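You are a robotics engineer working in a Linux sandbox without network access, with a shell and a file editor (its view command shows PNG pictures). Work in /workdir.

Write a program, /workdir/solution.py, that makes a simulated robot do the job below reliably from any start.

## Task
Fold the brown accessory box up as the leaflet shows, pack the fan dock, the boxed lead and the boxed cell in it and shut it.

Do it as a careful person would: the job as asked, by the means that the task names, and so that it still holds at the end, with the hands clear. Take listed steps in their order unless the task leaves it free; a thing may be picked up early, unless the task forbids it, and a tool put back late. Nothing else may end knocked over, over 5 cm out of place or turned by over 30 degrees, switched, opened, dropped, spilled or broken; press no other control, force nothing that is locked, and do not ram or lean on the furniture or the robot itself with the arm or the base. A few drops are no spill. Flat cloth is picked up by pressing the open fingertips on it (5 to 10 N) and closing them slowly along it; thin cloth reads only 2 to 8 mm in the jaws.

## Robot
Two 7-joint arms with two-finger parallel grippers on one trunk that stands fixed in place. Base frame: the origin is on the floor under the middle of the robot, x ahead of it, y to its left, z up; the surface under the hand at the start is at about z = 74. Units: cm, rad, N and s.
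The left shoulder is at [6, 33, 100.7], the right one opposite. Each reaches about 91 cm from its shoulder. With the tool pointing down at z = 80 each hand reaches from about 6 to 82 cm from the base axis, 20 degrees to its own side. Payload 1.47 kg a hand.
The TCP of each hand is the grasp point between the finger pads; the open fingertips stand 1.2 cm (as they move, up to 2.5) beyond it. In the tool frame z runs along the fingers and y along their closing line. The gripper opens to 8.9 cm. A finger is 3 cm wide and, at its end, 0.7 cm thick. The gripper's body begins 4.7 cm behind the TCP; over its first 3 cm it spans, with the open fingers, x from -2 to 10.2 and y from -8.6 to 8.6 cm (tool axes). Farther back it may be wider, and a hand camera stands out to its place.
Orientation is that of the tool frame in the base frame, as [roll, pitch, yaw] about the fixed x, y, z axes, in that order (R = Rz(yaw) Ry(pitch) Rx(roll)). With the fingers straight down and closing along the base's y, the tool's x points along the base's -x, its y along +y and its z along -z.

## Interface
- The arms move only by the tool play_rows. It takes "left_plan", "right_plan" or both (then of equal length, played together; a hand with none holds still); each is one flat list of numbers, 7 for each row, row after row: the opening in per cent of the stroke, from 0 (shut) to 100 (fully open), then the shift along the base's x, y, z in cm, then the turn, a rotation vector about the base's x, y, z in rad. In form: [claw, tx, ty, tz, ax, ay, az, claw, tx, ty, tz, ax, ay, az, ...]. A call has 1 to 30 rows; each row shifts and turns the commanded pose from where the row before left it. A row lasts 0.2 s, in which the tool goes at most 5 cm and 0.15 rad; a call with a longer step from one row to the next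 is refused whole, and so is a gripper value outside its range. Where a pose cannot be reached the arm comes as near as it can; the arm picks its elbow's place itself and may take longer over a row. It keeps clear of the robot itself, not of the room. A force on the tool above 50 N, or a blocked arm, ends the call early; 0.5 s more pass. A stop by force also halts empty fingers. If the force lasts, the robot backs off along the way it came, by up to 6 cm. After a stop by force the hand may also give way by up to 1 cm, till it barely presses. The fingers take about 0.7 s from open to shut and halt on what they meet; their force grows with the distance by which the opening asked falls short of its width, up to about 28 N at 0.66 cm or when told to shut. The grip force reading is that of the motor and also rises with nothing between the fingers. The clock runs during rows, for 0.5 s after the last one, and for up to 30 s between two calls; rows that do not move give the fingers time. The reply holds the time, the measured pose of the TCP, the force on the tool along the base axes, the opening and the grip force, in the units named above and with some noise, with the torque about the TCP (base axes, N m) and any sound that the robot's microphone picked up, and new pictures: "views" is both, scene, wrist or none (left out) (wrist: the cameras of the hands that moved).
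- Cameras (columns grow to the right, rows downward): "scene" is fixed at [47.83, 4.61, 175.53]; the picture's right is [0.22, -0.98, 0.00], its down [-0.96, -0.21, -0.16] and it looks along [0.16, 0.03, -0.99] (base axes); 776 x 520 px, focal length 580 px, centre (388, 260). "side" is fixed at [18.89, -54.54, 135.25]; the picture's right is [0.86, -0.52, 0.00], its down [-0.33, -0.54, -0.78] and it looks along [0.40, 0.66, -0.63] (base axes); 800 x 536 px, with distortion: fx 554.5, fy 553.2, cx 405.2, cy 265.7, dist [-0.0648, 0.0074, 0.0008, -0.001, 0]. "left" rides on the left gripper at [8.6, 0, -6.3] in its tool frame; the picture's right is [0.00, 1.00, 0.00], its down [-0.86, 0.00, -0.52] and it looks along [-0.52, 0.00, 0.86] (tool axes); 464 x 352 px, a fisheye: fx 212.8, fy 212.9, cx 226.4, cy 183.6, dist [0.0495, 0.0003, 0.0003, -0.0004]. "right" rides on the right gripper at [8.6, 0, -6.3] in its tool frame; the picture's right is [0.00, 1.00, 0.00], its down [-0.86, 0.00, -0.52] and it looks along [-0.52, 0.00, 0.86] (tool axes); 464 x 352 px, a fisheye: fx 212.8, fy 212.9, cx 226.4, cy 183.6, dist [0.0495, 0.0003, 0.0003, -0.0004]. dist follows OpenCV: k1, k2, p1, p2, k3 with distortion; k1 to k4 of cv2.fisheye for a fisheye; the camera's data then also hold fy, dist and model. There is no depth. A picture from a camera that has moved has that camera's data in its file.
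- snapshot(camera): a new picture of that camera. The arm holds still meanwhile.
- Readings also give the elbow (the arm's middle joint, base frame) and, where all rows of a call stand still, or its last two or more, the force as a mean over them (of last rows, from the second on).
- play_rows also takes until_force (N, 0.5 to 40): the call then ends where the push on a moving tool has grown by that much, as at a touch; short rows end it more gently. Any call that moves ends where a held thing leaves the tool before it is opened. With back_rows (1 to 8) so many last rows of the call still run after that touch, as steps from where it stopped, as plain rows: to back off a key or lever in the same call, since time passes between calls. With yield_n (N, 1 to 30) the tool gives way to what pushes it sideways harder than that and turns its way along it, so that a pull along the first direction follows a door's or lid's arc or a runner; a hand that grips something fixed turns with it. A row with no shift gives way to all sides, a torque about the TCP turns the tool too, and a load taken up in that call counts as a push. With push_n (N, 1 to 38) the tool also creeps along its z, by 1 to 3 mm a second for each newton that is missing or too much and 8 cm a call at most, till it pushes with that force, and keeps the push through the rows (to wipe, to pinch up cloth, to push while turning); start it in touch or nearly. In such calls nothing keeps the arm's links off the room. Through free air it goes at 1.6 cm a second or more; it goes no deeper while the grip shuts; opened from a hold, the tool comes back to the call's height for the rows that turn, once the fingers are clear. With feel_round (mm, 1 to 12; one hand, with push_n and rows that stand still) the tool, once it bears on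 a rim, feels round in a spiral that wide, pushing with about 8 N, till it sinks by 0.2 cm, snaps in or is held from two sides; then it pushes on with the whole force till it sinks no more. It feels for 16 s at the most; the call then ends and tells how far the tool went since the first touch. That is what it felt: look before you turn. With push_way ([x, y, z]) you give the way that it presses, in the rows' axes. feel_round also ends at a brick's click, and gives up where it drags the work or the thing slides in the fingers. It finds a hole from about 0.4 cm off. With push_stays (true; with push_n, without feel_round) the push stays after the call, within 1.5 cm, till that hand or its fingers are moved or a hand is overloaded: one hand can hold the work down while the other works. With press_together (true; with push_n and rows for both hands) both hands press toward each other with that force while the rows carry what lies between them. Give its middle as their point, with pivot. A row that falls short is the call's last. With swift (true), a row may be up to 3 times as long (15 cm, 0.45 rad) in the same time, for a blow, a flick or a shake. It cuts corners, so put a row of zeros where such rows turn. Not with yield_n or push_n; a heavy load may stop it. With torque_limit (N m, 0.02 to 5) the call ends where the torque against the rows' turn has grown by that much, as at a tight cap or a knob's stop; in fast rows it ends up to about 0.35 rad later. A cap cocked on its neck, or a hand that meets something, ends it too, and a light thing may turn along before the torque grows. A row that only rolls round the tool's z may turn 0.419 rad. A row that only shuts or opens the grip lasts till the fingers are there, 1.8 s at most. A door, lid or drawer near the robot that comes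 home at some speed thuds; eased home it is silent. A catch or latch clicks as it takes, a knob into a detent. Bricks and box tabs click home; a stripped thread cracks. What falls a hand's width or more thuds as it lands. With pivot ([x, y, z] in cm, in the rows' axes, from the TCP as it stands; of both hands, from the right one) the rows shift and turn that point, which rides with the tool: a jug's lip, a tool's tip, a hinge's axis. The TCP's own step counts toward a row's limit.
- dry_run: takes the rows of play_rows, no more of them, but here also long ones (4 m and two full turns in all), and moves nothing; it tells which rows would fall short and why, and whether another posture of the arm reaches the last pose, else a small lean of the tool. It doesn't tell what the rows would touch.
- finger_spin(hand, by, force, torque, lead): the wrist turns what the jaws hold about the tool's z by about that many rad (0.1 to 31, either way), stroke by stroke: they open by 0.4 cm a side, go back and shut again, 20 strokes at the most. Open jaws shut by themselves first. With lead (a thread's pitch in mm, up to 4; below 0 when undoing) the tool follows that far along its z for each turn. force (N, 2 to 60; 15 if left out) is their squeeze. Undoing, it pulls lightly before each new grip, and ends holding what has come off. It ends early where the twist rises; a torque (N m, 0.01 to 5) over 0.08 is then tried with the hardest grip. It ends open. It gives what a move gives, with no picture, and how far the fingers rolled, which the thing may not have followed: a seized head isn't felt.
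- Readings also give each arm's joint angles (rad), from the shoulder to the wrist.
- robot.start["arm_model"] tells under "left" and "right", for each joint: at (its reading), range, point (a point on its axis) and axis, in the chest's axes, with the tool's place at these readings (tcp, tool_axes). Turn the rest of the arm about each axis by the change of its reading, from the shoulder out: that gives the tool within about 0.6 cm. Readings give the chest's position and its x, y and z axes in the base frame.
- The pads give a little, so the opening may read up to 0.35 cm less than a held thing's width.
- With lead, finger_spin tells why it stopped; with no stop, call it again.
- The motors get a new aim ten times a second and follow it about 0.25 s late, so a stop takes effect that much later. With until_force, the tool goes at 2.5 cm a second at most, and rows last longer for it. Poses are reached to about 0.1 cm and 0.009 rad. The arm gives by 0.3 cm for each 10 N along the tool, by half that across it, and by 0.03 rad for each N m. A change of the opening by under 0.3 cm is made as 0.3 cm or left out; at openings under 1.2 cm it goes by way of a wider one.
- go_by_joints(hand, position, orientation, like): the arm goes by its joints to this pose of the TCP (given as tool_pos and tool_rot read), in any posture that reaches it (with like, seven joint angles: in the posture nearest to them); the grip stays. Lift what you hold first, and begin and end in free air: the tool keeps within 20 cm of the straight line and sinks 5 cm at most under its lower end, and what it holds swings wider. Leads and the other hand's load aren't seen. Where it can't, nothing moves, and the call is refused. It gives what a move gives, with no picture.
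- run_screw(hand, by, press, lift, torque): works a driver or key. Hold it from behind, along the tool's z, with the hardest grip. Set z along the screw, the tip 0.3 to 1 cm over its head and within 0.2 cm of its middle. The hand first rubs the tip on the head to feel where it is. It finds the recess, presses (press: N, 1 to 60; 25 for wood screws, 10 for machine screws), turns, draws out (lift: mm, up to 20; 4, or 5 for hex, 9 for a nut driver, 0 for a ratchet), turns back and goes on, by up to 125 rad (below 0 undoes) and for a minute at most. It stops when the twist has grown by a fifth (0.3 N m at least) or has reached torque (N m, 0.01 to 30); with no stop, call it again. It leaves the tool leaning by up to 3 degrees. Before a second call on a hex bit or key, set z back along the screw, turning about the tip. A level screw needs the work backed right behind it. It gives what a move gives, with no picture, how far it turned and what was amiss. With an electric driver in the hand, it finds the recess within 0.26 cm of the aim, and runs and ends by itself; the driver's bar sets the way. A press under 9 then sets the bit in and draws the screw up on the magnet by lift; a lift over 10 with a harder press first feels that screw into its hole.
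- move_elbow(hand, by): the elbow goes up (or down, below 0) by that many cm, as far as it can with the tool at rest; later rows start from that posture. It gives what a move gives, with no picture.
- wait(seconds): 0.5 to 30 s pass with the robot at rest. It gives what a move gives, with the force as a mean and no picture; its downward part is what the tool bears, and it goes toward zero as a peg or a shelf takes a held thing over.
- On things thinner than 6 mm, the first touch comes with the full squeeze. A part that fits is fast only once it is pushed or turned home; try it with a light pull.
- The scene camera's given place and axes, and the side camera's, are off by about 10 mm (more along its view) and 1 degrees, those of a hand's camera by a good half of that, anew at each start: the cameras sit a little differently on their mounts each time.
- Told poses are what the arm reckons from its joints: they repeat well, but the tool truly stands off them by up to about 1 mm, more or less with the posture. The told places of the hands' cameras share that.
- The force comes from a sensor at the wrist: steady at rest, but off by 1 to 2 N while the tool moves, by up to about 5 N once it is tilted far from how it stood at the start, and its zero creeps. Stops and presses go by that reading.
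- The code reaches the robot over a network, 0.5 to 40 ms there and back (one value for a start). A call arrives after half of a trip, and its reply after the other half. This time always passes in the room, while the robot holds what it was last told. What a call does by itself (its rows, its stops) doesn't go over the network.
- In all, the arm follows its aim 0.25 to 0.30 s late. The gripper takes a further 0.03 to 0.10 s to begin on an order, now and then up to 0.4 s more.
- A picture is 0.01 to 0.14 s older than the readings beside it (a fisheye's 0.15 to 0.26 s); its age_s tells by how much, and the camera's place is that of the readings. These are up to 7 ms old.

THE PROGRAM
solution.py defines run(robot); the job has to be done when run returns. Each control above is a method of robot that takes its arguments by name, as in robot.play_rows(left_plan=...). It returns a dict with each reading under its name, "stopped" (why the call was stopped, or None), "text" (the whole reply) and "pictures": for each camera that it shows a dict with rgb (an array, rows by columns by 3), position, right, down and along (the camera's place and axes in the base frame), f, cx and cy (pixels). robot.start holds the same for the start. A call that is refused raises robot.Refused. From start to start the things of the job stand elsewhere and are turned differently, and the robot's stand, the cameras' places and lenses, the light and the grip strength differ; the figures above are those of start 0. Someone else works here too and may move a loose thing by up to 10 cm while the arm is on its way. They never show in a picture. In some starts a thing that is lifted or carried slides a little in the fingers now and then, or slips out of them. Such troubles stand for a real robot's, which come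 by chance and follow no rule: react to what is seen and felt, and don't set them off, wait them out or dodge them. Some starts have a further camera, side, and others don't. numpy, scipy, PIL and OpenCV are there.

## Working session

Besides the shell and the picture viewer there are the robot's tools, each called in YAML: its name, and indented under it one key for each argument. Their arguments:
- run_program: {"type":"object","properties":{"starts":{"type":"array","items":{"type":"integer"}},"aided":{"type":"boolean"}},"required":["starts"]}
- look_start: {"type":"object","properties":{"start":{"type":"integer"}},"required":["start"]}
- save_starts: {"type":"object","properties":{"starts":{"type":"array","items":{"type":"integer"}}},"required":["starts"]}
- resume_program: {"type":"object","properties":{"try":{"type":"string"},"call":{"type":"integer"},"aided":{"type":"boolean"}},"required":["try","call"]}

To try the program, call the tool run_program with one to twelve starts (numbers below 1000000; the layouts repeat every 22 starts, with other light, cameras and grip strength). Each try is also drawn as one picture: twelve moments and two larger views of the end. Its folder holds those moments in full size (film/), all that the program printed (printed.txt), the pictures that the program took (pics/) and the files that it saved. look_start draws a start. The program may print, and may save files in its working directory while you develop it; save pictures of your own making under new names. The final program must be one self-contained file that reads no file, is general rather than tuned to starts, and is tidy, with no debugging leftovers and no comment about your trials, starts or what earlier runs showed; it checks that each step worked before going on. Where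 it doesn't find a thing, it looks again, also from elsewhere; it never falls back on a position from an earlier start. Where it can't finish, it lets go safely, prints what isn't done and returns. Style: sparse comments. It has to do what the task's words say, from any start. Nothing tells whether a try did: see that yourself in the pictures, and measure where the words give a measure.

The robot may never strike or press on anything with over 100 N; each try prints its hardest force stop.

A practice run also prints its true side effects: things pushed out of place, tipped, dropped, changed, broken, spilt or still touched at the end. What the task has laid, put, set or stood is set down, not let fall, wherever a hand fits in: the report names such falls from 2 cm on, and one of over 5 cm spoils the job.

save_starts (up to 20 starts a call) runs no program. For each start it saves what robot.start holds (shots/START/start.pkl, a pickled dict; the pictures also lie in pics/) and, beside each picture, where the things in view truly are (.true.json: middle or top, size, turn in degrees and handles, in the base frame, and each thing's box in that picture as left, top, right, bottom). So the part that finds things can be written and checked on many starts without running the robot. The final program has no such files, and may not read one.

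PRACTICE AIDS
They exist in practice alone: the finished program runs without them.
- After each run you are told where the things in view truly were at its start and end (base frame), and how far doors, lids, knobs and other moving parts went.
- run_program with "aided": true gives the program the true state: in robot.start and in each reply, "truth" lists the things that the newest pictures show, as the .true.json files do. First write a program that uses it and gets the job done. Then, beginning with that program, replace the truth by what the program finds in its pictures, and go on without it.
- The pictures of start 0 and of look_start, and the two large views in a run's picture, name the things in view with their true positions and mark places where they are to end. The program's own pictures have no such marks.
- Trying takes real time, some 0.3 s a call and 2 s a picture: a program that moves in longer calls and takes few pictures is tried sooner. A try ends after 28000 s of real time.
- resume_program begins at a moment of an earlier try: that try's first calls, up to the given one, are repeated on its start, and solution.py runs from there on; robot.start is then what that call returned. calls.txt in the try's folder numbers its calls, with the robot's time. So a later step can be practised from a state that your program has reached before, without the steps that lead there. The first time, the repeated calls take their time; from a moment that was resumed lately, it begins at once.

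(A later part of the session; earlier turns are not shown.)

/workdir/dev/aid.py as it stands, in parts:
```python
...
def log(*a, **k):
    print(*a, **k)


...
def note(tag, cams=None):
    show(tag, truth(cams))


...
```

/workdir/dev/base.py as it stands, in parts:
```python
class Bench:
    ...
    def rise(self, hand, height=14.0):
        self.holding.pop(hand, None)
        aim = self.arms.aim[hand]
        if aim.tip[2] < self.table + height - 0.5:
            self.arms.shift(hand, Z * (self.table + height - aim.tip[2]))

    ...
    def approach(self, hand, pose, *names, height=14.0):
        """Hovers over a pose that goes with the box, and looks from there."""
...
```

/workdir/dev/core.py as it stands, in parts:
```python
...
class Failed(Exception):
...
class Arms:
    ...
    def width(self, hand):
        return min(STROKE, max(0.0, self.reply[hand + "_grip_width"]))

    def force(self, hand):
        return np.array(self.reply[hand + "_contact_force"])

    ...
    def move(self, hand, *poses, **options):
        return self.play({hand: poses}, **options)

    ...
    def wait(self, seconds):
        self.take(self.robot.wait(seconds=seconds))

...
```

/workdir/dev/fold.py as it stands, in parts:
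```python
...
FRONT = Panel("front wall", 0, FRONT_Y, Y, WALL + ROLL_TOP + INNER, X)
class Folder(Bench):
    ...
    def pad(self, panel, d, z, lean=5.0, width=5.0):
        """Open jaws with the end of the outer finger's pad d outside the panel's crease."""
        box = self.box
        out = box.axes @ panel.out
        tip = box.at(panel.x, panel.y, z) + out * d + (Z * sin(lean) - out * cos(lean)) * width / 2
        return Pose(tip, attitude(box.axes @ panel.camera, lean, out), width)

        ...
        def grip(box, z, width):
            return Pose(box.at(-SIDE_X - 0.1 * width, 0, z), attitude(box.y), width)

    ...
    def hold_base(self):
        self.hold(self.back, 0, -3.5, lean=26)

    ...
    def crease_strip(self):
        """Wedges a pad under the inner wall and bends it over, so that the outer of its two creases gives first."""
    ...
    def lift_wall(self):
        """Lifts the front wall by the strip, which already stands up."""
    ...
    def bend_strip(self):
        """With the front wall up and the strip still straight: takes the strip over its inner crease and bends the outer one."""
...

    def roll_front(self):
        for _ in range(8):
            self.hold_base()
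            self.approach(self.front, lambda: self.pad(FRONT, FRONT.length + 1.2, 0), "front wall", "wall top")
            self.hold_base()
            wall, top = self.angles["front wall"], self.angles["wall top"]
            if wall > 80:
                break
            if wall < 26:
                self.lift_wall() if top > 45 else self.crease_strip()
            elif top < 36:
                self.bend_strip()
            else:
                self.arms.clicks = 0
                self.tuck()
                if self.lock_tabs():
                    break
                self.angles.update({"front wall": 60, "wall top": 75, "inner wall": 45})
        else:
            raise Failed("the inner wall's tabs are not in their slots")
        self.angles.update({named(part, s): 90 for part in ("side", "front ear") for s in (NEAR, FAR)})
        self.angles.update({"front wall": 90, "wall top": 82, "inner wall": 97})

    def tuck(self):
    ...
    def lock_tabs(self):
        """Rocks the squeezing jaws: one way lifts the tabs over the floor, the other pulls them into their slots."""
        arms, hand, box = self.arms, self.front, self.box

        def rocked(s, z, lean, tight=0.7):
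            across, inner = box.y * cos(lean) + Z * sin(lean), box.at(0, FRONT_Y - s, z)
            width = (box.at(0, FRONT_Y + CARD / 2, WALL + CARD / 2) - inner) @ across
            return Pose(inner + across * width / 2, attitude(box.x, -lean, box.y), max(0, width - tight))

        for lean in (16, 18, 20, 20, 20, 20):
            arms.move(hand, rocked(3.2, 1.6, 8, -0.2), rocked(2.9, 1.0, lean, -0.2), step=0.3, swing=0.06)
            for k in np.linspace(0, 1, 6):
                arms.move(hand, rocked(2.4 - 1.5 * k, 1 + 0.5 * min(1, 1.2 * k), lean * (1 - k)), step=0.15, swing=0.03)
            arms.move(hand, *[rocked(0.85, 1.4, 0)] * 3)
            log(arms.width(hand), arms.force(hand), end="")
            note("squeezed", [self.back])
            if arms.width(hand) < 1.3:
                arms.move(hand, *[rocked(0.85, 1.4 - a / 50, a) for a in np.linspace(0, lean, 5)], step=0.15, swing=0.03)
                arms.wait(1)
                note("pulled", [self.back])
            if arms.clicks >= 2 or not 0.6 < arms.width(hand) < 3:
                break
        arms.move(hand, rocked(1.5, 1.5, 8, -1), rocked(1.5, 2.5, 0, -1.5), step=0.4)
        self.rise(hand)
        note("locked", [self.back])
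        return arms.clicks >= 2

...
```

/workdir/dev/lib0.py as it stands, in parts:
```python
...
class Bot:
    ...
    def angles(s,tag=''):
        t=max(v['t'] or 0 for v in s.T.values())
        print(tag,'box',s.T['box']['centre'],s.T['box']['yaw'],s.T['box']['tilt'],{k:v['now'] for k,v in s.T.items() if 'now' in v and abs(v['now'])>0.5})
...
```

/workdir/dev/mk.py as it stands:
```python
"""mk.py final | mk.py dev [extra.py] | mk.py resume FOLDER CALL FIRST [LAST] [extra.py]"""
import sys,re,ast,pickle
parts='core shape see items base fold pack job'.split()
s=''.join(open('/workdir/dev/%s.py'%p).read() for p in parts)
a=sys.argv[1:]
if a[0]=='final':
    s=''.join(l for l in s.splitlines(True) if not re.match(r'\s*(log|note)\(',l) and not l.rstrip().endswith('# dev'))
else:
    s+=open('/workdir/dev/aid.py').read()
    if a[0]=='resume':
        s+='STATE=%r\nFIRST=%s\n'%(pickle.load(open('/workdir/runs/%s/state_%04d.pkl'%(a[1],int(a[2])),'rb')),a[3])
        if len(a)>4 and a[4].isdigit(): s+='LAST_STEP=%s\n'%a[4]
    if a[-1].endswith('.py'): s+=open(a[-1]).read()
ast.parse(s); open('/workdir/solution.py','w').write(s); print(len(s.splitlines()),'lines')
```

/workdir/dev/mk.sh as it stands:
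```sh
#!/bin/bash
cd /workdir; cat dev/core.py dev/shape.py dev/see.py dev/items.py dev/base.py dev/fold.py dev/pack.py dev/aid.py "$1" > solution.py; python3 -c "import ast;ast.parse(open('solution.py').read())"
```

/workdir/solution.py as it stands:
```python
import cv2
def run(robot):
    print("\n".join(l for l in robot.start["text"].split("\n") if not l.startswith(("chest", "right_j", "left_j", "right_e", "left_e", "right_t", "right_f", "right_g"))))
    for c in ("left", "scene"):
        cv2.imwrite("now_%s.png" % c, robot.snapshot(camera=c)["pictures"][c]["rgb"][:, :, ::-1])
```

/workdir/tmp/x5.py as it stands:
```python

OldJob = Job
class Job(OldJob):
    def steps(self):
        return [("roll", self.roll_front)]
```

resume_program:
  try: "091_start313"
  call: 390
  aided: true

```text
start 313: the program ran to its end; ended at 604 s after 2 calls; force stops 0; side effects: ac box is still touched; ac box front is still touched; ac box inner is still touched; picture: runs/095_start313/film.png
truly, at the start (base frame, cm): brown accessory box middle [59.8, -8.0, 74.1], turned -152.0 degrees; fan dock middle [72.7, 14.6, 75.0], turned 23.0 degrees; brown accessory box inside top [59.9, -8.2, 74.3], turned -152.0 degrees; boxed lead middle [61.1, 20.4, 74.9], turned 114.0 degrees; boxed cell middle [51.5, -32.1, 75.0], turned -154.0 degrees; brown accessory box right side middle [49.1, -13.7, 74.1], turned to 0.0 degrees (shut 90.0, open 0.0); brown accessory box inner wall middle [52.3, 6.2, 74.1], turned to -0.0 degrees (shut 90.0, open 0.0); brown accessory box right back ear middle [54.1, -23.0, 74.1], turned to 0.0 degrees (shut 90.0, open 0.0); brown accessory box wall top middle [53.6, 3.8, 74.1], turned to -0.0 degrees (shut 90.0,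 open 0.0); brown accessory box right front ear middle [44.1, -4.2, 74.1], turned to -0.0 degrees (shut 90.0, open 0.0); brown accessory box front wall middle [54.9, 1.4, 74.1], turned to -0.0 degrees (shut 90.0, open 0.0); brown accessory box right lid wing middle [59.8, -31.8, 74.1], turned to 0.0 degrees (shut 90.0, open 0.0); brown accessory box back wall middle [64.8, -17.4, 74.1], turned to -0.0 degrees (shut 90.0, open 0.0); brown accessory box left front ear middle [65.5, 7.1, 74.1], turned to -0.0 degrees (shut 90.0, open 0.0); brown accessory box lid middle [69.5, -26.4, 74.1], turned to 0.0 degrees (shut 90.0, open 0.0)
truly, at the end (base frame, cm): brown accessory box middle [54.4, 6.1, 74.1], turned -180.0 degrees; fan dock middle [72.7, 25.9, 75.0], turned 23.0 degrees; brown accessory box inside top [54.4, 5.9, 74.3], turned -180.0 degrees; boxed lead middle [66.1, 34.1, 74.9], turned 113.0 degrees; boxed cell middle [51.0, -41.9, 75.0], turned -155.0 degrees; brown accessory box wall top middle [54.3, 13.9, 79.1], turned to 79.9 degrees (shut 90.0, open 0.0); brown accessory box inner wall middle [54.3, 11.7, 77.6], turned to 49.5 degrees (shut 90.0, open 0.0); brown accessory box front wall middle [54.3, 14.2, 76.6], turned to 90.6 degrees (shut 90.0, open 0.0); brown accessory box back wall middle [54.4, -4.5, 74.2], turned to 0.4 degrees (shut 90.0, open 0.0); brown accessory box left front ear middle [61.1, 13.8, 76.7], turned to 93.5 degrees (shut 90.0, open 0.0); brown accessory box right back ear middle [47.4, -1.7, 76.7], turned to 91.3 degrees (shut 90.0, open 0.0); brown accessory box left back ear middle [61.4, -1.5, 76.7], turned to 94.9 degrees (shut 90.0, open 0.0); brown accessory box right front ear middle [47.5, 13.7, 76.7], turned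 to 93.5 degrees (shut 90.0, open 0.0); brown accessory box right side middle [44.6, 6.1, 76.6], turned to 88.3 degrees (shut 90.0, open 0.0); brown accessory box left side middle [64.1, 6.1, 76.6], turned to 88.3 degrees (shut 90.0, open 0.0); brown accessory box lid middle [54.5, -14.6, 74.2], turned to -0.4 degrees (shut 90.0, open 0.0)
truly, parts that move: brown accessory box right side turns from 90 (shut) to 0 (open) degrees: 0 at the start, 0 to 88.3 on the way, 88.3 at the end; brown accessory box inner wall turns from 90 (shut) to 0 (open) degrees: -0 at the start, -0 to 57.5 on the way, 49.5 at the end; brown accessory box right back ear turns from 90 (shut) to 0 (open) degrees: 0 at the start, 0 to 91.3 on the way, 91.3 at the end; brown accessory box wall top turns from 90 (shut) to 0 (open) degrees: -0 at the start, -0 to 79.9 on the way, 79.9 at the end; brown accessory box right front ear turns from 90 (shut) to 0 (open) degrees: -0 at the start, -0 to 97.2 on the way, 93.5 at the end; brown accessory box front wall turns from 90 (shut) to 0 (open) degrees: -0 at the start, -0 to 91.1 on the way, 90.6 at the end; brown accessory box right lid wing turns from 90 (shut) to 0 (open) degrees: 0 at the start, 0 to 0 on the way, 0 at the end; brown accessory box back wall turns from 90 (shut) to 0 (open) degrees: -0 at the start, -0 to 0.4 on the way, 0.4 at the end
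t: 603.9
left_tool_pos: [54.85, 12.69, 79.51]
left_tool_rot: [-3.135, 0.0, 0.005]
left_contact_force: [-0.5, 5.3, 5.2]
left_torque: [0.21, 0.02, -0.01]
left_grip_width: 3.4
left_finger_force: 3.5
right_contact_force: [0.1, -1.0, 33.6]
right_still pressing with: 35
left joints allow a turn about the tool's z of: [4.014, -3.316]
```

resume_program:
  try: "091_start313"
  call: 399
  aided: true

```text
start 313: the program ran to its end; ended at 615 s after 2 calls; force stops 0; side effects: ac box is still touched; ac box front is still touched; ac box inner is still touched; picture: runs/096_start313/film.png
truly, at the start (base frame, cm): brown accessory box middle [59.8, -8.0, 74.1], turned -152.0 degrees; fan dock middle [72.7, 14.6, 75.0], turned 23.0 degrees; brown accessory box inside top [59.9, -8.2, 74.3], turned -152.0 degrees; boxed lead middle [61.1, 20.4, 74.9], turned 114.0 degrees; boxed cell middle [51.5, -32.1, 75.0], turned -154.0 degrees; brown accessory box right side middle [49.1, -13.7, 74.1], turned to 0.0 degrees (shut 90.0, open 0.0); brown accessory box inner wall middle [52.3, 6.2, 74.1], turned to -0.0 degrees (shut 90.0, open 0.0); brown accessory box right back ear middle [54.1, -23.0, 74.1], turned to 0.0 degrees (shut 90.0, open 0.0); brown accessory box wall top middle [53.6, 3.8, 74.1], turned to -0.0 degrees (shut 90.0, open 0.0); brown accessory box right front ear middle [44.1, -4.2, 74.1], turned to -0.0 degrees (shut 90.0, open 0.0); brown accessory box front wall middle [54.9, 1.4, 74.1], turned to -0.0 degrees (shut 90.0, open 0.0); brown accessory box right lid wing middle [59.8, -31.8, 74.1], turned to 0.0 degrees (shut 90.0, open 0.0); brown accessory box back wall middle [64.8, -17.4, 74.1], turned to -0.0 degrees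 (shut 90.0, open 0.0); brown accessory box left front ear middle [65.5, 7.1, 74.1], turned to -0.0 degrees (shut 90.0, open 0.0); brown accessory box lid middle [69.5, -26.4, 74.1], turned to 0.0 degrees (shut 90.0, open 0.0)
truly, at the end (base frame, cm): brown accessory box middle [54.4, 6.1, 74.1], turned -180.0 degrees; fan dock middle [72.7, 25.9, 75.0], turned 23.0 degrees; brown accessory box inside top [54.4, 5.9, 74.3], turned -180.0 degrees; boxed lead middle [66.1, 34.1, 74.9], turned 113.0 degrees; boxed cell middle [51.0, -41.9, 75.0], turned -155.0 degrees; brown accessory box inner wall middle [54.4, 12.5, 78.7], turned to 65.7 degrees (shut 90.0, open 0.0); brown accessory box wall top middle [54.3, 15.1, 79.2], turned to 54.5 degrees (shut 90.0, open 0.0); brown accessory box front wall middle [54.4, 14.8, 76.6], turned to 77.8 degrees (shut 90.0, open 0.0); brown accessory box back wall middle [54.4, -4.5, 74.2], turned to 0.4 degrees (shut 90.0, open 0.0); brown accessory box left front ear middle [61.2, 14.0, 76.7], turned to 88.5 degrees (shut 90.0, open 0.0); brown accessory box right front ear middle [47.5, 14.0, 76.7], turned to 88.5 degrees (shut 90.0, open 0.0); brown accessory box right back ear middle [47.4, -1.7, 76.7], turned to 91.3 degrees (shut 90.0, open 0.0); brown accessory box left back ear middle [61.4, -1.4, 76.7], turned to 94.9 degrees (shut 90.0, open 0.0); brown accessory box right side middle [44.6, 6.1, 76.6], turned to 88.1 degrees (shut 90.0, open 0.0); brown accessory box left side middle [64.1, 6.1, 76.6], turned to 88.1 degrees (shut 90.0, open 0.0); brown accessory box lid middle [54.4, -14.6, 74.2], turned to -0.4 degrees (shut 90.0, open 0.0)
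truly, parts that move: brown accessory box right side turns from 90 (shut) to 0 (open) degrees: 0 at the start, 0 to 89.3 on the way, 88.1 at the end; brown accessory box inner wall turns from 90 (shut) to 0 (open) degrees: -0 at the start, -0 to 65.7 on the way, 65.7 at the end; brown accessory box right back ear turns from 90 (shut) to 0 (open) degrees: 0 at the start, 0 to 91.3 on the way, 91.3 at the end; brown accessory box wall top turns from 90 (shut) to 0 (open) degrees: -0 at the start, -0 to 90 on the way, 54.5 at the end; brown accessory box right front ear turns from 90 (shut) to 0 (open) degrees: -0 at the start, -0 to 97.2 on the way, 88.5 at the end; brown accessory box front wall turns from 90 (shut) to 0 (open) degrees: -0 at the start, -0 to 91.1 on the way, 77.8 at the end; brown accessory box right lid wing turns from 90 (shut) to 0 (open) degrees: 0 at the start, 0 to 0 on the way, 0 at the end; brown accessory box back wall turns from 90 (shut) to 0 (open) degrees: -0 at the start, -0 to 0.4 on the way, 0.4 at the end
t: 614.6
left_tool_pos: [54.65, 12.94, 78.43]
left_tool_rot: [3.141, -0.003, -0.003]
left_contact_force: [-3.7, -9.1, 8.7]
left_mean force: [-3.43, -9.4, 7.7]
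left_torque: [0.12, 0.2, 0.13]
left_grip_width: 5.08
left_finger_force: 21.0
right_contact_force: [0.9, -0.3, 33.1]
right_mean force: [0.67, -0.54, 33.25]
right_still pressing with: 35
left joints allow a turn about the tool's z of: [4.014, -3.316]
```

resume_program:
  try: "091_start313"
  call: 392
  aided: true

```text
start 313: the program ran to its end; ended at 608 s after 2 calls; force stops 0; side effects: ac box is still touched; ac box front is still touched; ac box inner is still touched; picture: runs/097_start313/film.png
truly, at the start (base frame, cm): brown accessory box middle [59.8, -8.0, 74.1], turned -152.0 degrees; fan dock middle [72.7, 14.6, 75.0], turned 23.0 degrees; brown accessory box inside top [59.9, -8.2, 74.3], turned -152.0 degrees; boxed lead middle [61.1, 20.4, 74.9], turned 114.0 degrees; boxed cell middle [51.5, -32.1, 75.0], turned -154.0 degrees; brown accessory box right side middle [49.1, -13.7, 74.1], turned to 0.0 degrees (shut 90.0, open 0.0); brown accessory box inner wall middle [52.3, 6.2, 74.1], turned to -0.0 degrees (shut 90.0, open 0.0); brown accessory box right back ear middle [54.1, -23.0, 74.1], turned to 0.0 degrees (shut 90.0, open 0.0); brown accessory box wall top middle [53.6, 3.8, 74.1], turned to -0.0 degrees (shut 90.0, open 0.0); brown accessory box right front ear middle [44.1, -4.2, 74.1], turned to -0.0 degrees (shut 90.0, open 0.0); brown accessory box front wall middle [54.9, 1.4, 74.1], turned to -0.0 degrees (shut 90.0, open 0.0); brown accessory box right lid wing middle [59.8, -31.8, 74.1], turned to 0.0 degrees (shut 90.0, open 0.0); brown accessory box back wall middle [64.8, -17.4, 74.1], turned to -0.0 degrees (shut 90.0, open 0.0); brown accessory box left front ear middle [65.5, 7.1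, 74.1], turned to -0.0 degrees (shut 90.0, open 0.0); brown accessory box lid middle [69.5, -26.4, 74.1], turned to 0.0 degrees (shut 90.0, open 0.0)
truly, at the end (base frame, cm): brown accessory box middle [54.4, 6.1, 74.1], turned -180.0 degrees; fan dock middle [72.7, 25.9, 75.0], turned 23.0 degrees; brown accessory box inside top [54.4, 5.9, 74.3], turned -180.0 degrees; boxed lead middle [66.1, 34.1, 74.9], turned 113.0 degrees; boxed cell middle [51.0, -41.9, 75.0], turned -155.0 degrees; brown accessory box inner wall middle [54.3, 12.0, 78.0], turned to 57.6 degrees (shut 90.0, open 0.0); brown accessory box wall top middle [54.3, 14.4, 79.2], turned to 70.4 degrees (shut 90.0, open 0.0); brown accessory box front wall middle [54.3, 14.5, 76.6], turned to 84.9 degrees (shut 90.0, open 0.0); brown accessory box back wall middle [54.4, -4.5, 74.2], turned to 0.4 degrees (shut 90.0, open 0.0); brown accessory box left front ear middle [61.1, 14.0, 76.7], turned to 89.2 degrees (shut 90.0, open 0.0); brown accessory box right front ear middle [47.5, 13.9, 76.7], turned to 89.1 degrees (shut 90.0, open 0.0); brown accessory box right back ear middle [47.4, -1.7, 76.7], turned to 91.3 degrees (shut 90.0, open 0.0); brown accessory box left back ear middle [61.4, -1.5, 76.7], turned to 94.9 degrees (shut 90.0, open 0.0); brown accessory box right side middle [44.6, 6.1, 76.6], turned to 88.1 degrees (shut 90.0, open 0.0); brown accessory box left side middle [64.1, 6.1, 76.6], turned to 88.1 degrees (shut 90.0, open 0.0); brown accessory box lid middle [54.5, -14.6, 74.2], turned to -0.4 degrees (shut 90.0, open 0.0)
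truly, parts that move: brown accessory box right side turns from 90 (shut) to 0 (open) degrees: 0 at the start, 0 to 89.3 on the way, 88.1 at the end; brown accessory box inner wall turns from 90 (shut) to 0 (open) degrees: -0 at the start, -0 to 57.6 on the way, 57.6 at the end; brown accessory box right back ear turns from 90 (shut) to 0 (open) degrees: 0 at the start, 0 to 91.3 on the way, 91.3 at the end; brown accessory box wall top turns from 90 (shut) to 0 (open) degrees: -0 at the start, -0 to 90 on the way, 70.4 at the end; brown accessory box right front ear turns from 90 (shut) to 0 (open) degrees: -0 at the start, -0 to 97.2 on the way, 89.1 at the end; brown accessory box front wall turns from 90 (shut) to 0 (open) degrees: -0 at the start, -0 to 91.1 on the way, 84.9 at the end; brown accessory box right lid wing turns from 90 (shut) to 0 (open) degrees: 0 at the start, 0 to 0 on the way, 0 at the end; brown accessory box back wall turns from 90 (shut) to 0 (open) degrees: -0 at the start, -0 to 0.4 on the way, 0.4 at the end
t: 607.7
left_tool_pos: [54.64, 12.51, 77.87]
left_tool_rot: [-2.861, 0.002, 0.002]
left_contact_force: [-1.0, 0.1, 0.6]
left_torque: [0.03, 0.06, -0.05]
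left_grip_width: 5.17
left_finger_force: 18.4
right_contact_force: [0.1, -1.0, 33.6]
right_still pressing with: 35
left joints allow a turn about the tool's z of: [4.014, -3.142]
```

```bash
cd /workdir && for f in $(ls runs/0[5-9]*/log.txt); do n=$(grep -c "squeezed" $f); if [ $n -gt 0 ]; then echo "$f tucks=$(grep -c backed $f) rocks=$n  $(grep rolled $f | sed -n 7p | cut -c1-90) | $(grep squeezed $f | cut -d' ' -f1 | tr '\n' ' ')"; fi; done | tail -70
```

```text
runs/064_start18/log.txt tucks=1 rocks=2  2.8 [-1.8 -2.7  8. ] [rolled #324]  IW=43 | 1.56 0.92 
runs/064_start9/log.txt tucks=1 rocks=3  2.72 [-0.7  2.5  8.4] [rolled #372]  nFE=90 fFE=91 IW=44 | 2.11 1.72 0.97 
runs/065_start13/log.txt tucks=1 rocks=2  2.83 [-2.3  5.2 11.5] [rolled #336]  IW=42 | 1.89 0.92 
runs/065_start15/log.txt tucks=1 rocks=4  2.84 [-0.9  3.9  8.4] [rolled #296]  IW=42 | 2.09 1.87 1.66 0.94 
runs/065_start19/log.txt tucks=1 rocks=4  2.88 [-1.7  3.9  9.3] [rolled #298]  IW=40 | 2.03 1.8 1.48 0.92 
runs/066_start16/log.txt tucks=1 rocks=4  2.87 [-2.   1.5  7.3] [rolled #334]  IW=43 | 1.99 1.65 1.08 0.94 
runs/066_start17/log.txt tucks=1 rocks=1  2.72 [-0.4  2.   7.8] [rolled #348]  FW=89 IW=46 | 1.01 
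runs/066_start2/log.txt tucks=1 rocks=1  2.65 [-1.1  3.8  7.2] [rolled #349]  IW=49 | 0.92 
runs/066_start20/log.txt tucks=4 rocks=16  2.75 [-3.3  2.4  5.5] [rolled #318] 55.8 2.9 -179 t0 nFE=77 fFE=77 FW=54 WT=25 IW=8 | 1.9 1.9 1.97 2.01 4.69 4.59 4.56 4.56 0.92 0.92 0.92 0.92 0.92 0.92 0.92 0.92 
runs/067_start20/log.txt tucks=2 rocks=6  2.75 [-0.5  2.   1.6] [rolled #43] 55.8 3.6 -180 t0 nS=80 fS=80 nFE=83 fFE=83 WT=50 IW=7 | 1.67 1.56 1.56 1.56 1.73 0.92 
runs/068_start20/log.txt tucks=1 rocks=4  2.86 [-0.8  1.9  7.2] [rolled #319]  IW=44 | 2.04 1.67 1.05 0.92 
runs/068_start3/log.txt tucks=1 rocks=2  2.81 [-0.6  1.6  8.3] [rolled #318]  IW=44 | 1.32 0.92 
runs/068_start5/log.txt tucks=1 rocks=2  2.85 [0.2 3.2 8.9] [rolled #351]  IW=41 | 1.79 0.96 
runs/068_start8/log.txt tucks=1 rocks=3  2.8 [-1.3  0.8  7.7] [rolled #334]  IW=44 | 1.95 1.4 0.95 
runs/070_start120/log.txt tucks=1 rocks=1  2.69 [2.8 1.1 1.1] [rolled #332]  IW=50 | 0.97 
runs/070_start121/log.txt tucks=2 rocks=6  2.84 [-0.4  3.   9.4] [rolled #316]  nFE=90 fFE=90 IW=42 | 2.12 1.96 1.92 1.68 1.36 0.96 
runs/070_start122/log.txt tucks=1 rocks=2  2.81 [-1.4  2.1  8.5] [rolled #300]  IW=43 | 1.83 0.96 
runs/076_start124/log.txt tucks=2 rocks=8  2.63 [-0.5 -0.3  2.7] [rolled #297]  nFE=96 fFE=96 FW=2 WT=150 | 0.4 0.43 0.36 0.32 0.32 0.4 1.87 0.97 
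runs/076_start128/log.txt tucks=1 rocks=3  2.84 [-1.1 -1.   5.4] [rolled #317]  nFE=91 fFE=90 IW=45 | 2.08 1.68 0.92 
runs/076_start131/log.txt tucks=1 rocks=1  2.76 [-0.6  3.4  9. ] [rolled #336]  FW=90 IW=45 | 0.92 
runs/076_start204/log.txt tucks=1 rocks=3  2.89 [-1.   5.2 10.5] [rolled #345]  IW=39 | 1.97 1.5 0.95 
runs/077_start205/log.txt tucks=1 rocks=2  2.83 [-1.5  3.2  9. ] [rolled #298]  IW=43 | 1.48 0.92 
runs/077_start206/log.txt tucks=1 rocks=2  2.81 [0.7 2.1 8.8] [rolled #333]  fFE=90 IW=42 | 2.04 0.95 
runs/077_start207/log.txt tucks=1 rocks=2  2.81 [-2.1  2.4  8. ] [rolled #369]  IW=43 | 1.88 0.92 
runs/077_start208/log.txt tucks=1 rocks=3  2.83 [-0.8  0.7  7.6] [rolled #334]  IW=43 | 2.08 1.43 0.91 
runs/077_start209/log.txt tucks=1 rocks=4  2.88 [-0.9  3.8  8.1] [rolled #315]  fFE=91 IW=42 | 2.08 1.92 1.6 0.96 
runs/077_start210/log.txt tucks=1 rocks=3  2.88 [-0.9  4.6  9.8] [rolled #299]  nFE=90 fFE=90 IW=40 | 1.95 0.99 0.93 
runs/092_start313/log.txt tucks=1 rocks=4  2.84 [-0.6  5.  10.8] [rolled #349]  nFE=92 fFE=92 WT=99 IW=40 | 2.04 1.83 1.6 0.97 
runs/093_start313/log.txt tucks=2 rocks=8  2.88 [-0.9  6.3 10.9] [rolled #28]  nFE=90 fFE=91 WT=99 IW=38 | 2.0 2.0 1.96 1.96 1.88 1.83 1.6 0.92 
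```

```bash
cd /workdir && sed -n 412,500p runs/091_start313/calls.txt | awk '{printf "%s:%s ", $1, substr($4,1,4)}'; echo; ls runs/092_start313/state_* | tr '\n' ' '; cat dev/sum.py
```

```text
412:snap 413:play 414:go_b 415:play 416:play 417:wait 418:snap 419:play 420:play 421:play 422:play 423:play 424:play 425:play 426:play 427:wait 428:snap 429:go_b 430:play 431:play 432:go_b 433:wait 434:snap 435:snap 436:snap 437:play 438:play 439:play 440:play 441:play 442:play 443:go_b 444:wait 445:snap 446:snap 447:snap 448:play 449:play 450:go_b 451:go_b 452:play 453:play 454:play 455:play 456:wait 457:snap 458:snap 459:snap 460:play 461:go_b 462:wait 463:snap 464:snap 465:snap 466:play 467:play 468:play 469:play 470:play 471:play 472:play 473:play 474:play 475:play 476:play 477:wait 478:play 479:play 480:go_b 481:wait 482:snap 483:snap 484:snap 485:play 486:play 487:play 488:go_b 489:wait 490:snap 491:snap 492:snap 493:play 494:play 495:play 496:play 497:play 498:play 499:play 500:play 
runs/092_start313/state_0078.pkl runs/092_start313/state_0089.pkl runs/092_start313/state_0096.pkl runs/092_start313/state_0121.pkl runs/092_start313/state_0125.pkl runs/092_start313/state_0132.pkl runs/092_start313/state_0143.pkl runs/092_start313/state_0155.pkl runs/092_start313/state_0161.pkl runs/092_start313/state_0187.pkl runs/092_start313/state_0191.pkl runs/092_start313/state_0203.pkl runs/092_start313/state_0208.pkl runs/092_start313/state_0219.pkl runs/092_start313/state_0224.pkl runs/092_start313/state_0235.pkl runs/092_start313/state_0239.pkl runs/092_start313/state_0251.pkl runs/092_start313/state_0256.pkl runs/092_start313/state_0267.pkl runs/092_start313/state_0272.pkl runs/092_start313/state_0283.pkl runs/092_start313/state_0287.pkl runs/092_start313/state_0294.pkl runs/092_start313/state_0311.pkl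 runs/092_start313/state_0329.pkl """Compact digest of dev runs."""
import sys,glob,pickle,re,numpy as np
for folder in sys.argv[1:]:
    L=open(folder+'/log.txt').read()
    over=re.findall(r'\[over #\d+\](.*)',L); 
    print(folder[5:],'over',[' '.join(re.findall(r'(?:FW|WT|IW)=\d+',o)) for o in over],'rocks',L.count('[squeezed'),'seen',L.count('   seen'),'grips',L.count('   grip'),'prises',L.count('   floor'),'sweeps',L.count('[swept'),'holds',L.count('   pressed'),
      'minshare',min(re.findall(r'located (\d\.\d+)',L)),'maxerr %.2f'%max(np.hypot(float(a),float(b)) for a,b in re.findall(r'err \[ *(\S+) +(\S+) *\]',L)))
    for l in L.split('\n'):
        if ('NOTE' in l and 'click' not in l) or 'Could not' in l or 'REFUSED' in l or 'LOST' in l or 'snagged' in l: print('    ',l[l.find('NOTE') if 'NOTE' in l else 0:][:170])
    print('     grips',re.findall(r'grip (\d\.\d+)',L),'put',[np.round(np.array(a.split(),float)[:2]-np.array(b.split(),float)[:2],1).tolist() for a,b in re.findall(r'put \[.*?\] \[(.*?)\] \[(.*?)\]',L)][-3:],'down',re.findall(r'down (\S+)',L))
```

```bash
cd /workdir && cat > tmp/x6.py <<'E'

OldJob = Job
class Job(OldJob):
    def steps(self):
        def go():
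            self.angles.update({"front wall": 60, "wall top": 75, "inner wall": 45})
            self.holding = {}
            self.roll_front()
        return [("roll", go)]
E
python3 dev/mk.py resume 092_start313 329 6 6 tmp/x6.py
```

```text
1758 lines
```

resume_program:
  try: "091_start313"
  call: 492
  aided: true

```text
start 313: the program ran to its end; ended at 1355 s after 516 calls; force stops 1, the hardest at 52 N; side effects: none; picture: runs/098_start313/film.png
truly, at the start (base frame, cm): brown accessory box middle [59.8, -8.0, 74.1], turned -152.0 degrees; fan dock middle [72.7, 14.6, 75.0], turned 23.0 degrees; brown accessory box inside top [59.9, -8.2, 74.3], turned -152.0 degrees; boxed lead middle [61.1, 20.4, 74.9], turned 114.0 degrees; boxed cell middle [51.5, -32.1, 75.0], turned -154.0 degrees; brown accessory box right side middle [49.1, -13.7, 74.1], turned to 0.0 degrees (shut 90.0, open 0.0); brown accessory box inner wall middle [52.3, 6.2, 74.1], turned to -0.0 degrees (shut 90.0, open 0.0); brown accessory box right back ear middle [54.1, -23.0, 74.1], turned to 0.0 degrees (shut 90.0, open 0.0); brown accessory box wall top middle [53.6, 3.8, 74.1], turned to -0.0 degrees (shut 90.0, open 0.0); brown accessory box right front ear middle [44.1, -4.2, 74.1], turned to -0.0 degrees (shut 90.0, open 0.0); brown accessory box front wall middle [54.9, 1.4, 74.1], turned to -0.0 degrees (shut 90.0, open 0.0); brown accessory box right lid wing middle [59.8, -31.8, 74.1], turned to 0.0 degrees (shut 90.0, open 0.0); brown accessory box back wall middle [64.8, -17.4, 74.1], turned to -0.0 degrees (shut 90.0, open 0.0); brown accessory box left front ear middle [65.5, 7.1, 74.1], turned to -0.0 degrees (shut 90.0, open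 0.0); brown accessory box lid middle [69.5, -26.4, 74.1], turned to 0.0 degrees (shut 90.0, open 0.0)
truly, at the end (base frame, cm): brown accessory box middle [55.3, 6.5, 74.1], turned -178.0 degrees; fan dock middle [72.7, 25.9, 75.0], turned 23.0 degrees; brown accessory box inside top [55.3, 6.3, 74.3], turned -178.0 degrees; boxed lead middle [69.0, 36.1, 74.9], turned 113.0 degrees; boxed cell middle [51.0, -41.9, 75.0], turned -155.0 degrees; brown accessory box lid flap middle [56.5, -23.3, 78.9], turned to 0.7 degrees (shut 90.0, open 0.0); brown accessory box inner wall middle [54.8, 16.9, 80.2], turned to 24.3 degrees (shut 90.0, open 0.0); brown accessory box wall top middle [54.8, 18.2, 77.8], turned to 55.2 degrees (shut 90.0, open 0.0); brown accessory box right lid wing middle [45.0, -14.7, 76.6], turned to 0.8 degrees (shut 90.0, open 0.0); brown accessory box right front ear middle [47.7, 14.7, 77.0], turned to 76.5 degrees (shut 90.0, open 0.0); brown accessory box front wall middle [54.9, 16.4, 75.8], turned to 42.3 degrees (shut 90.0, open 0.0); brown accessory box lid middle [56.1, -14.0, 76.5], turned to 7.8 degrees (shut 90.0, open 0.0); brown accessory box left front ear middle [62.2, 15.1, 77.1], turned to 79.2 degrees (shut 90.0, open 0.0); brown accessory box right side middle [45.2, 6.1, 76.6], turned to 80.5 degrees (shut 90.0, open 0.0); brown accessory box left lid wing middle [67.2, -13.8, 76.6], turned to 0.6 degrees (shut 90.0, open 0.0); brown accessory box right back ear middle [48.3, -1.7, 77.0], turned to 89.6 degrees (shut 90.0, open 0.0)
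truly, parts that move: brown accessory box right side turns from 90 (shut) to 0 (open) degrees: 0 at the start, 0 to 88.9 on the way, 80.5 at the end; brown accessory box inner wall turns from 90 (shut) to 0 (open) degrees: -0 at the start, -0.9 to 79.6 on the way, 24.3 at the end; brown accessory box right back ear turns from 90 (shut) to 0 (open) degrees: 0 at the start, 0 to 91.3 on the way, 89.6 at the end; brown accessory box wall top turns from 90 (shut) to 0 (open) degrees: -0 at the start, -0 to 99.2 on the way, 55.2 at the end; brown accessory box right front ear turns from 90 (shut) to 0 (open) degrees: -0 at the start, -0 to 97.8 on the way, 76.5 at the end; brown accessory box front wall turns from 90 (shut) to 0 (open) degrees: -0 at the start, -0.3 to 84.1 on the way, 42.3 at the end; brown accessory box right lid wing turns from 90 (shut) to 0 (open) degrees: 0 at the start, 0 to 1.4 on the way, 0.8 at the end; brown accessory box back wall turns from 90 (shut) to 0 (open) degrees: -0 at the start, -0 to 27.2 on the way, 6.1 at the end
Could not roll: the inner wall's tabs are not in their slots
Could not roll: the inner wall's tabs are not in their slots
Could not roll: the inner wall's tabs are not in their slots
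Could not roll: the inner wall's tabs are not in their slots
Not done: roll
```

```bash
cd /workdir && cut -c1-230 runs/098_start313/log.txt | head -60
```

```text
== roll
   pressed [-13.   -9.4  34.4] 1.911   hold [-3.1 -1.7 35.1] [ 0.14 -3.44  0.88]
   located 0.70 err [ 0.63 -0.18] 0.5 NBE 105/90 [look #13] 54.3 6.2 -179 t0 nS=79 fS=79 nFE=75 fFE=79 nBE=90 fBE=94 FW=19 WT=57 IW=44 BW=6 LID=7
   located 0.73 err [ 0.45 -0.45] 0.9 NBE 106/90 FW 18/19 WT 46/57 [look #19] 54.4 6.2 -179 t0 
0.36 [-2.2  7.   2. ] [clamped #23]  FW=15 IW=21
0.32 [-0.6  2.9 -6.2] [bent #26] 54.4 6.2 -179 t1 nS=75 fS=76 nFE=88 fFE=88 FW=84 WT=21 IW=-1
 [free #31] 54.4 6.2 -179 t0 nFE=75 fFE=79 FW=42 WT=40 IW=14
   located 0.73 err [ 0.5  -0.58] 0.9 NBE 106/90 FW 40/42 WT 12/40 IW 45/14 [look #37]  
0.0 [0.  0.5 2.1] [clamped #41]  nS=82 fS=80 FW=34 WT=77 IW=36
 [free #45]  nFE=77 FW=42 WT=55 IW=24
   located 0.79 err [ 0.51 -0.58] 0.8 NBE 106/90 FW 40/42 WT 32/55 IW 45/24 [look #51]  
0.0 [0.4 0.3 1.6] [clamped #55]  nFE=75 fFE=77 FW=33 WT=77 IW=36
 [free #59]  nFE=77 fFE=79 FW=42 WT=55 IW=24
   located 0.79 err [ 0.53 -0.58] 0.8 NBE 107/90 FW 40/42 WT 32/55 IW 45/24 [look #65]  
0.0 [-0.1  0.3  2.1] [clamped #69] 54.5 6.2 -179 t0 fS=81 nFE=75 fFE=76 FW=34 WT=76 IW=36
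 [free #73]  fS=80 nFE=77 fFE=79 FW=42 WT=55 IW=24
   located 0.77 err [ 0.43 -0.56] 0.8 NBE 108/90 FW 39/42 WT 35/55 IW 47/24 [look #79]  
0.0 [ 0.  -0.1  2.9] [clamped #83]  FW=33 WT=78 IW=36
 [free #87]  FW=42 WT=55 IW=24
   located 0.78 err [ 0.44 -0.56] 1.1 NBE 109/90 FW 40/42 WT 34/55 IW 48/24 [look #93]  
0.0 [-0.2 -0.3  2.6] [clamped #97]  nFE=75 fFE=77 FW=32 WT=77 IW=36
 [free #101]  nFE=77 fFE=79 FW=42 WT=55 IW=24
   located 0.79 err [ 0.46 -0.55] 1.1 NBE 109/90 FW 40/42 WT 33/55 IW 49/24 [look #107]  
0.0 [-0.2  0.4  2. ] [clamped #111]  fFE=77 FW=34 WT=76 IW=37
 [free #115]  fFE=79 FW=42 WT=55 IW=24
   located 0.78 err [ 0.45 -0.57] 1.2 NBE 109/90 FW 39/42 WT 32/55 IW 49/24 [look #121]  
0.0 [0.2 0.  2.7] [clamped #125]  fS=81 fFE=77 FW=34 WT=77 IW=36
 [free #129]  fS=80 fFE=79 FW=42 WT=55 IW=24
Could not roll: the inner wall's tabs are not in their slots
   pressed [-12.7  -8.6  33.9] 1.881   hold [-3.1 -1.7 35.3] [ 0.15 -3.57  0.89]
   located 0.72 err [ 0.52 -0.46] 0.9 NBE 110/90 WT 69/55 IW 44/24 [look #144] 54.6 6.3 -179 t0 
   located 0.78 err [ 0.48 -0.6 ] 1.0 NBE 111/90 FW 38/42 WT 35/55 IW 45/24 [look #150]  
0.0 [-0.3 -0.1  2.1] [clamped #154]  nFE=75 fFE=76 FW=33 WT=77 IW=36
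 [free #158]  nFE=77 fFE=79 FW=42 WT=55 IW=24
   located 0.76 err [ 0.51 -0.61] 1.1 NBE 111/90 FW 38/42 WT 33/55 IW 45/24 [look #164]  
0.0 [-0.5  0.6  2.5] [clamped #168] 54.7 6.3 -179 t0 nFE=75 fFE=77 FW=34 WT=76 IW=37
 [free #172]  nFE=77 fFE=79 FW=42 WT=55 IW=24
   located 0.76 err [ 0.43 -0.59] 0.9 NBE 111/90 FW 38/42 WT 34/55 IW 45/24 [look #178]  
0.0 [0.2 0.  2.6] [clamped #182]  nFE=75 fFE=77 FW=34 WT=76 IW=37
 [free #186]  nFE=77 fFE=79 FW=42 WT=55 IW=24
   located 0.77 err [ 0.46 -0.56] 0.9 FBE 106/93 NBE 111/90 FW 42/42 WT 32/55 IW 47/24 [look #192]  
0.0 [-0.3  0.1  2.7] [clamped #196]  nFE=75 fFE=77 FW=33 WT=77 IW=36
 [free #200]  nFE=77 fFE=79 FW=42 WT=55 IW=24
   located 0.76 err [ 0.47 -0.56] 0.9 FBE 106/93 NBE 111/90 FW 42/42 WT 29/55 IW 48/24 [look #206]  
0.0 [0.3 0.7 2. ] [clamped #210]  nFE=75 fFE=77 FW=32 WT=77 IW=37
 [free #214]  nFE=77 fFE=79 FW=42 WT=55 IW=24
   located 0.76 err [ 0.49 -0.59] 0.9 FBE 106/93 NBE 111/90 FW 38/42 WT 33/55 IW 47/24 [look #220]  
0.0 [-0.8  0.2  2.8] [clamped #224]  fS=82 fFE=76 FW=34 WT=76 IW=37
 [free #228]  fS=80 fFE=79 FW=42 WT=55 IW=24
   located 0.77 err [ 0.49 -0.59] 1.0 FBE 106/93 NBE 111/90 FW 39/42 WT 33/55 IW 48/24 [look #234]  
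0.0 [-0.2  0.   2.6] [clamped #238]  fS=81 nFE=75 fFE=76 FW=32 WT=77 IW=36
 [free #242]  fS=80 nFE=77 fFE=79 FW=42 WT=55 IW=24
   located 0.76 err [ 0.48 -0.57] 1.0 FBE 106/93 NBE 112/90 FW 41/42 WT 30/55 IW 47/24 [look #248]  
0.0 [-0.6  0.4  3.1] [clamped #252]  fS=81 nFE=75 fFE=76 FW=34 WT=77 IW=36
 [free #256]  fS=80 nFE=77 fFE=79 FW=42 WT=55 IW=24
Could not roll: the inner wall's tabs are not in their slots
   pressed [-14.1  -9.2  36.1] 1.868   hold [-3.2 -0.3 34.4] [ 0.21 -3.57  0.88]
   located 0.70 err [ 0.75 -0.36] 0.0 FBE 106/93 NBE 114/90 WT 67/55 IW 43/24 [look #271] 54.9 6.4 -178 t0 
   located 0.77 err [ 0.46 -0.63] 0.8 FBE 106/93 NBE 113/90 FW 39/42 WT 34/55 IW 45/24 [look #277]  
0.0 [-1.  -0.2  2.8] [clamped #281]  nFE=74 fFE=77 FW=32 WT=77 IW=36
```

```bash
cd /workdir && cp dev/fold.py dev/fold_090.py && python3 - <<'E'
s=open('dev/fold.py').read()
old=s[s.index("        for lean in (16, 18, 20, 20, 20, 20):"):s.index("        self.rise(hand)\n        note(\"locked\"")]
new='''        for lean, lift in ((16, 0.5), (18, 0.5), (20, 0.5), (20, 0.5), *[(22, 0.8)] * 6):
            arms.move(hand, rocked(3.2, 1.6, 8, -0.2), rocked(2.9, 1.0, lean, -0.2), step=0.3, swing=0.06)
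            if arms.width(hand) > arms.aim[hand].width + 0.4:
                break
            for k in np.linspace(0, 1, 6):
                arms.move(hand, rocked(2.4 - 1.5 * k, 1 + lift * min(1, 1.2 * k), lean * (1 - k)), step=0.15, swing=0.03)
            arms.move(hand, *[rocked(0.85, 1.4, 0)] * 3)
            log(arms.width(hand), arms.force(hand), end="")
            note("squeezed", [self.back])
            if arms.width(hand) < 1.3:
                arms.move(hand, *[rocked(0.85, 1.4 - a / 50, a) for a in np.linspace(0, lean, 5)], step=0.15, swing=0.03)
                arms.wait(1)
                note("pulled", [self.back])
            if arms.clicks >= 2 or not 0.6 < arms.width(hand) < 3:
                break
        if arms.width(hand) > 3:
            # The inner wall has sprung up and stands on edge between the pads.
            arms.grip(hand, min(STROKE, arms.width(hand) + 2.5))
        else:
            arms.move(hand, rocked(1.5, 1.5, 8, -1), rocked(1.5, 2.5, 0, -1.5), step=0.4)
'''
s=s.replace(old,new)
old=s[s.index("    def roll_front(self):"):s.index("        else:\n            raise Failed(\"the inner wall's tabs")]
new='''    def roll_front(self):
        bent = False
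        for _ in range(8):
            self.hold_base()
            self.approach(self.front, lambda: self.pad(FRONT, FRONT.length + 1.2, 0), "front wall", "wall top")
            self.hold_base()
            wall, top = self.angles["front wall"], self.angles["wall top"]
            if wall > 80:
                break
            if wall < 26:
                self.lift_wall() if top > 45 else self.crease_strip()
            elif top < 36 and not bent:
                self.bend_strip()
                bent = True
            else:
                self.arms.clicks, bent = 0, False
                self.tuck()
                if self.lock_tabs():
                    break
                self.angles.update({"front wall": 55, "wall top": 75, "inner wall": 30})
'''
s=s.replace(old,new)
open('dev/fold.py','w').write(s)
E
python3 dev/mk.py resume 092_start313 329 6 6 tmp/x5.py; grep -n "bend_strip\|clamped" runs/0[6-9]*/log.txt | cut -d: -f1 | uniq -c
```

```text
1762 lines
      1 runs/064_start18/log.txt
      1 runs/064_start9/log.txt
      1 runs/065_start13/log.txt
      1 runs/065_start15/log.txt
      1 runs/065_start19/log.txt
      1 runs/066_start16/log.txt
      1 runs/066_start17/log.txt
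      1 runs/066_start2/log.txt
      1 runs/066_start20/log.txt
      1 runs/067_start20/log.txt
      1 runs/068_start20/log.txt
      1 runs/068_start3/log.txt
      1 runs/068_start5/log.txt
      1 runs/068_start8/log.txt
      1 runs/070_start120/log.txt
      1 runs/070_start121/log.txt
      1 runs/070_start122/log.txt
      1 runs/076_start124/log.txt
      1 runs/076_start128/log.txt
      1 runs/076_start131/log.txt
      1 runs/076_start204/log.txt
      1 runs/077_start205/log.txt
      1 runs/077_start206/log.txt
      1 runs/077_start207/log.txt
      1 runs/077_start208/log.txt
      1 runs/077_start209/log.txt
      1 runs/077_start210/log.txt
      1 runs/092_start313/log.txt
     32 runs/098_start313/log.txt
```

resume_program:
  try: "091_start313"
  call: 306
  aided: true

```text
start 313: the program ran to its end; ended at 717 s after 187 calls; force stops 0; side effects: ac box is still touched; picture: runs/099_start313/film.png
truly, at the start (base frame, cm): brown accessory box middle [59.8, -8.0, 74.1], turned -152.0 degrees; fan dock middle [72.7, 14.6, 75.0], turned 23.0 degrees; brown accessory box inside top [59.9, -8.2, 74.3], turned -152.0 degrees; boxed lead middle [61.1, 20.4, 74.9], turned 114.0 degrees; boxed cell middle [51.5, -32.1, 75.0], turned -154.0 degrees; brown accessory box right side middle [49.1, -13.7, 74.1], turned to 0.0 degrees (shut 90.0, open 0.0); brown accessory box inner wall middle [52.3, 6.2, 74.1], turned to -0.0 degrees (shut 90.0, open 0.0); brown accessory box right back ear middle [54.1, -23.0, 74.1], turned to 0.0 degrees (shut 90.0, open 0.0); brown accessory box wall top middle [53.6, 3.8, 74.1], turned to -0.0 degrees (shut 90.0, open 0.0); brown accessory box right front ear middle [44.1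, -4.2, 74.1], turned to -0.0 degrees (shut 90.0, open 0.0); brown accessory box front wall middle [54.9, 1.4, 74.1], turned to -0.0 degrees (shut 90.0, open 0.0); brown accessory box right lid wing middle [59.8, -31.8, 74.1], turned to 0.0 degrees (shut 90.0, open 0.0); brown accessory box back wall middle [64.8, -17.4, 74.1], turned to -0.0 degrees (shut 90.0, open 0.0); brown accessory box left front ear middle [65.5, 7.1, 74.1], turned to -0.0 degrees (shut 90.0, open 0.0); brown accessory box lid middle [69.5, -26.4, 74.1], turned to 0.0 degrees (shut 90.0, open 0.0)
truly, at the end (base frame, cm): brown accessory box middle [54.5, 6.1, 74.1], turned 180.0 degrees; fan dock middle [72.7, 25.9, 75.0], turned 23.0 degrees; brown accessory box inside top [54.5, 5.9, 74.3], turned 180.0 degrees; boxed lead middle [66.1, 34.1, 74.9], turned 113.0 degrees; boxed cell middle [51.0, -41.9, 75.0], turned -155.0 degrees; brown accessory box back wall middle [54.4, -4.6, 74.2], turned to 0.4 degrees (shut 90.0, open 0.0); brown accessory box right back ear middle [47.5, -1.7, 76.6], turned to 91.2 degrees (shut 90.0, open 0.0); brown accessory box left back ear middle [61.4, -1.5, 76.6], turned to 94.8 degrees (shut 90.0, open 0.0); brown accessory box right side middle [44.8, 6.1, 76.6], turned to 88.8 degrees (shut 90.0, open 0.0); brown accessory box left side middle [64.2, 6.0, 76.6], turned to 88.8 degrees (shut 90.0, open 0.0); brown accessory box wall top middle [54.5, 13.9, 79.1], turned to 80.1 degrees (shut 90.0, open 0.0); brown accessory box inner wall middle [54.5, 13.5, 76.8], turned to 98.9 degrees (shut 90.0, open 0.0); brown accessory box front wall middle [54.5, 14.2, 76.6], turned to 89.5 degrees (shut 90.0, open 0.0); brown accessory box right front ear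 middle [47.7, 13.9, 76.7], turned to 89.6 degrees (shut 90.0, open 0.0); brown accessory box left front ear middle [61.3, 13.9, 76.7], turned to 89.6 degrees (shut 90.0, open 0.0); brown accessory box lid middle [54.4, -14.7, 74.2], turned to -0.5 degrees (shut 90.0, open 0.0)
truly, parts that move: brown accessory box right side turns from 90 (shut) to 0 (open) degrees: 0 at the start, 0 to 91.6 on the way, 88.8 at the end; brown accessory box inner wall turns from 90 (shut) to 0 (open) degrees: -0 at the start, -0.5 to 109.4 on the way, 98.9 at the end; brown accessory box right back ear turns from 90 (shut) to 0 (open) degrees: 0 at the start, 0 to 91.4 on the way, 91.2 at the end; brown accessory box wall top turns from 90 (shut) to 0 (open) degrees: -0 at the start, -0 to 98.7 on the way, 80.1 at the end; brown accessory box right front ear turns from 90 (shut) to 0 (open) degrees: -0 at the start, -0 to 109.6 on the way, 89.6 at the end; brown accessory box front wall turns from 90 (shut) to 0 (open) degrees: -0 at the start, -0 to 92.1 on the way, 89.5 at the end; brown accessory box right lid wing turns from 90 (shut) to 0 (open) degrees: 0 at the start, 0 to 0 on the way, 0 at the end; brown accessory box back wall turns from 90 (shut) to 0 (open) degrees: -0 at the start, -0 to 0.4 on the way, 0.4 at the end
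The box is folded, packed and shut.
```

```bash
cd /workdir && cut -c1-200 runs/099_start313/log.txt | head -60
```

```text
== roll
   located 0.89 err [ 0.29 -0.07] -0.3 NBE 105/91 FW 43/39 WT 55/59 [look #5] 54.2 6.1 -179 t0 nS=75 fS=75 nFE=75 fFE=79 nBE=91 fBE=95 FW=39 WT=59
 [backed #8]  nFE=104 fFE=103 FW=89 WT=57
5.68 [-2.   2.9  0.8] [rolled #10]  fS=77 FW=91 WT=55
4.72 [0.2 2.5 0.1] [rolled #12]  nS=79 fS=79 nFE=107 fFE=107 WT=59
4.52 [-2.7  3.8  6.7] [rolled #14]  nS=85 fS=85 nFE=110 fFE=110 WT=73 IW=9
4.35 [-3.2  5.7  9.9] [rolled #16]  nS=89 fS=89 WT=84
4.05 [-4.9  5.2 14.4] [rolled #21]  nS=92 fS=92 nFE=107 fFE=107 WT=86 IW=16
3.79 [-3.7  4.6 15.2] [rolled #26] 54.3 6.1 -180 t0 nFE=102 fFE=102 WT=79 IW=37
2.88 [-0.7  6.1  9.8] [rolled #28]  nFE=92 fFE=92 WT=98 IW=40
2.0 [-2.5 -0.3 11.2] [squeezed #37]  nFE=90 fFE=90 FW=89 WT=97 IW=62
2.0 [-5.  -1.3 12.3] [squeezed #46]  nS=90 fS=90
1.96 [-3.3 -0.6 12. ] [squeezed #55]  WT=95 IW=65
1.96 [-5.6 -1.5 10.4] [squeezed #64]  
1.83 [-7.1  0.9 17.1] [squeezed #73] 54.4 6.1 -180 t0 WT=92 IW=69
1.83 [-5.5  1.  13.8] [squeezed #82]  
1.88 [-6.5  3.  18. ] [squeezed #91]  IW=67
1.88 [-5.8  3.  17.3] [squeezed #100]  
1.88 [-6.9  3.  17. ] [squeezed #109]  
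1.88 [-6.4  2.5 17.6] [squeezed #118] 54.4 6.1 180 t0 
 [locked #121]  nS=82 fS=82 nFE=81 fFE=81 FW=51 WT=69 IW=38 LID=-0
   located 0.85 err [ 0.29 -0.09] -0.2 NBE 104/91 FW 54/51 WT 72/69 [look #127]  
 [backed #130]  nFE=99 fFE=101 FW=87 WT=54 IW=34
5.73 [-1.5  2.4  1. ] [rolled #132]  nFE=96 fFE=99 FW=90
4.76 [-1.2  2.7 -0.6] [rolled #134]  fFE=97
4.24 [-0.8  3.3 -0.3] [rolled #136]  nS=84 fS=84 IW=38
4.2 [-1.1  3.7  4.2] [rolled #138]  WT=51 IW=52
3.79 [-1.5  5.3  6.1] [rolled #141]  nS=86 fS=86 fFE=95 WT=65
3.44 [-0.2  4.4  5.1] [rolled #143]  nS=88 fS=88 nFE=94 WT=76 IW=54
2.84 [0.3 4.7 5.7] [rolled #145]  fFE=93 WT=90
1.88 [-1.7 -0.1  9.1] [squeezed #154]  nFE=90 fFE=90 WT=88 IW=76
1.72 [-3.1  0.4 10.2] [squeezed #163]  WT=82 IW=84
1.53 [-5.9  2.4 12.1] [squeezed #172] 54.5 6.1 180 t0 WT=76 IW=94
0.97 [-0.9  3.   7.4] [squeezed #181]  WT=71 IW=109
NOTE 182 play_rows ['heard: click, click']
 [pulled #184]  WT=80 IW=101
 [locked #187]  IW=99
The box is folded, packed and shut.
```

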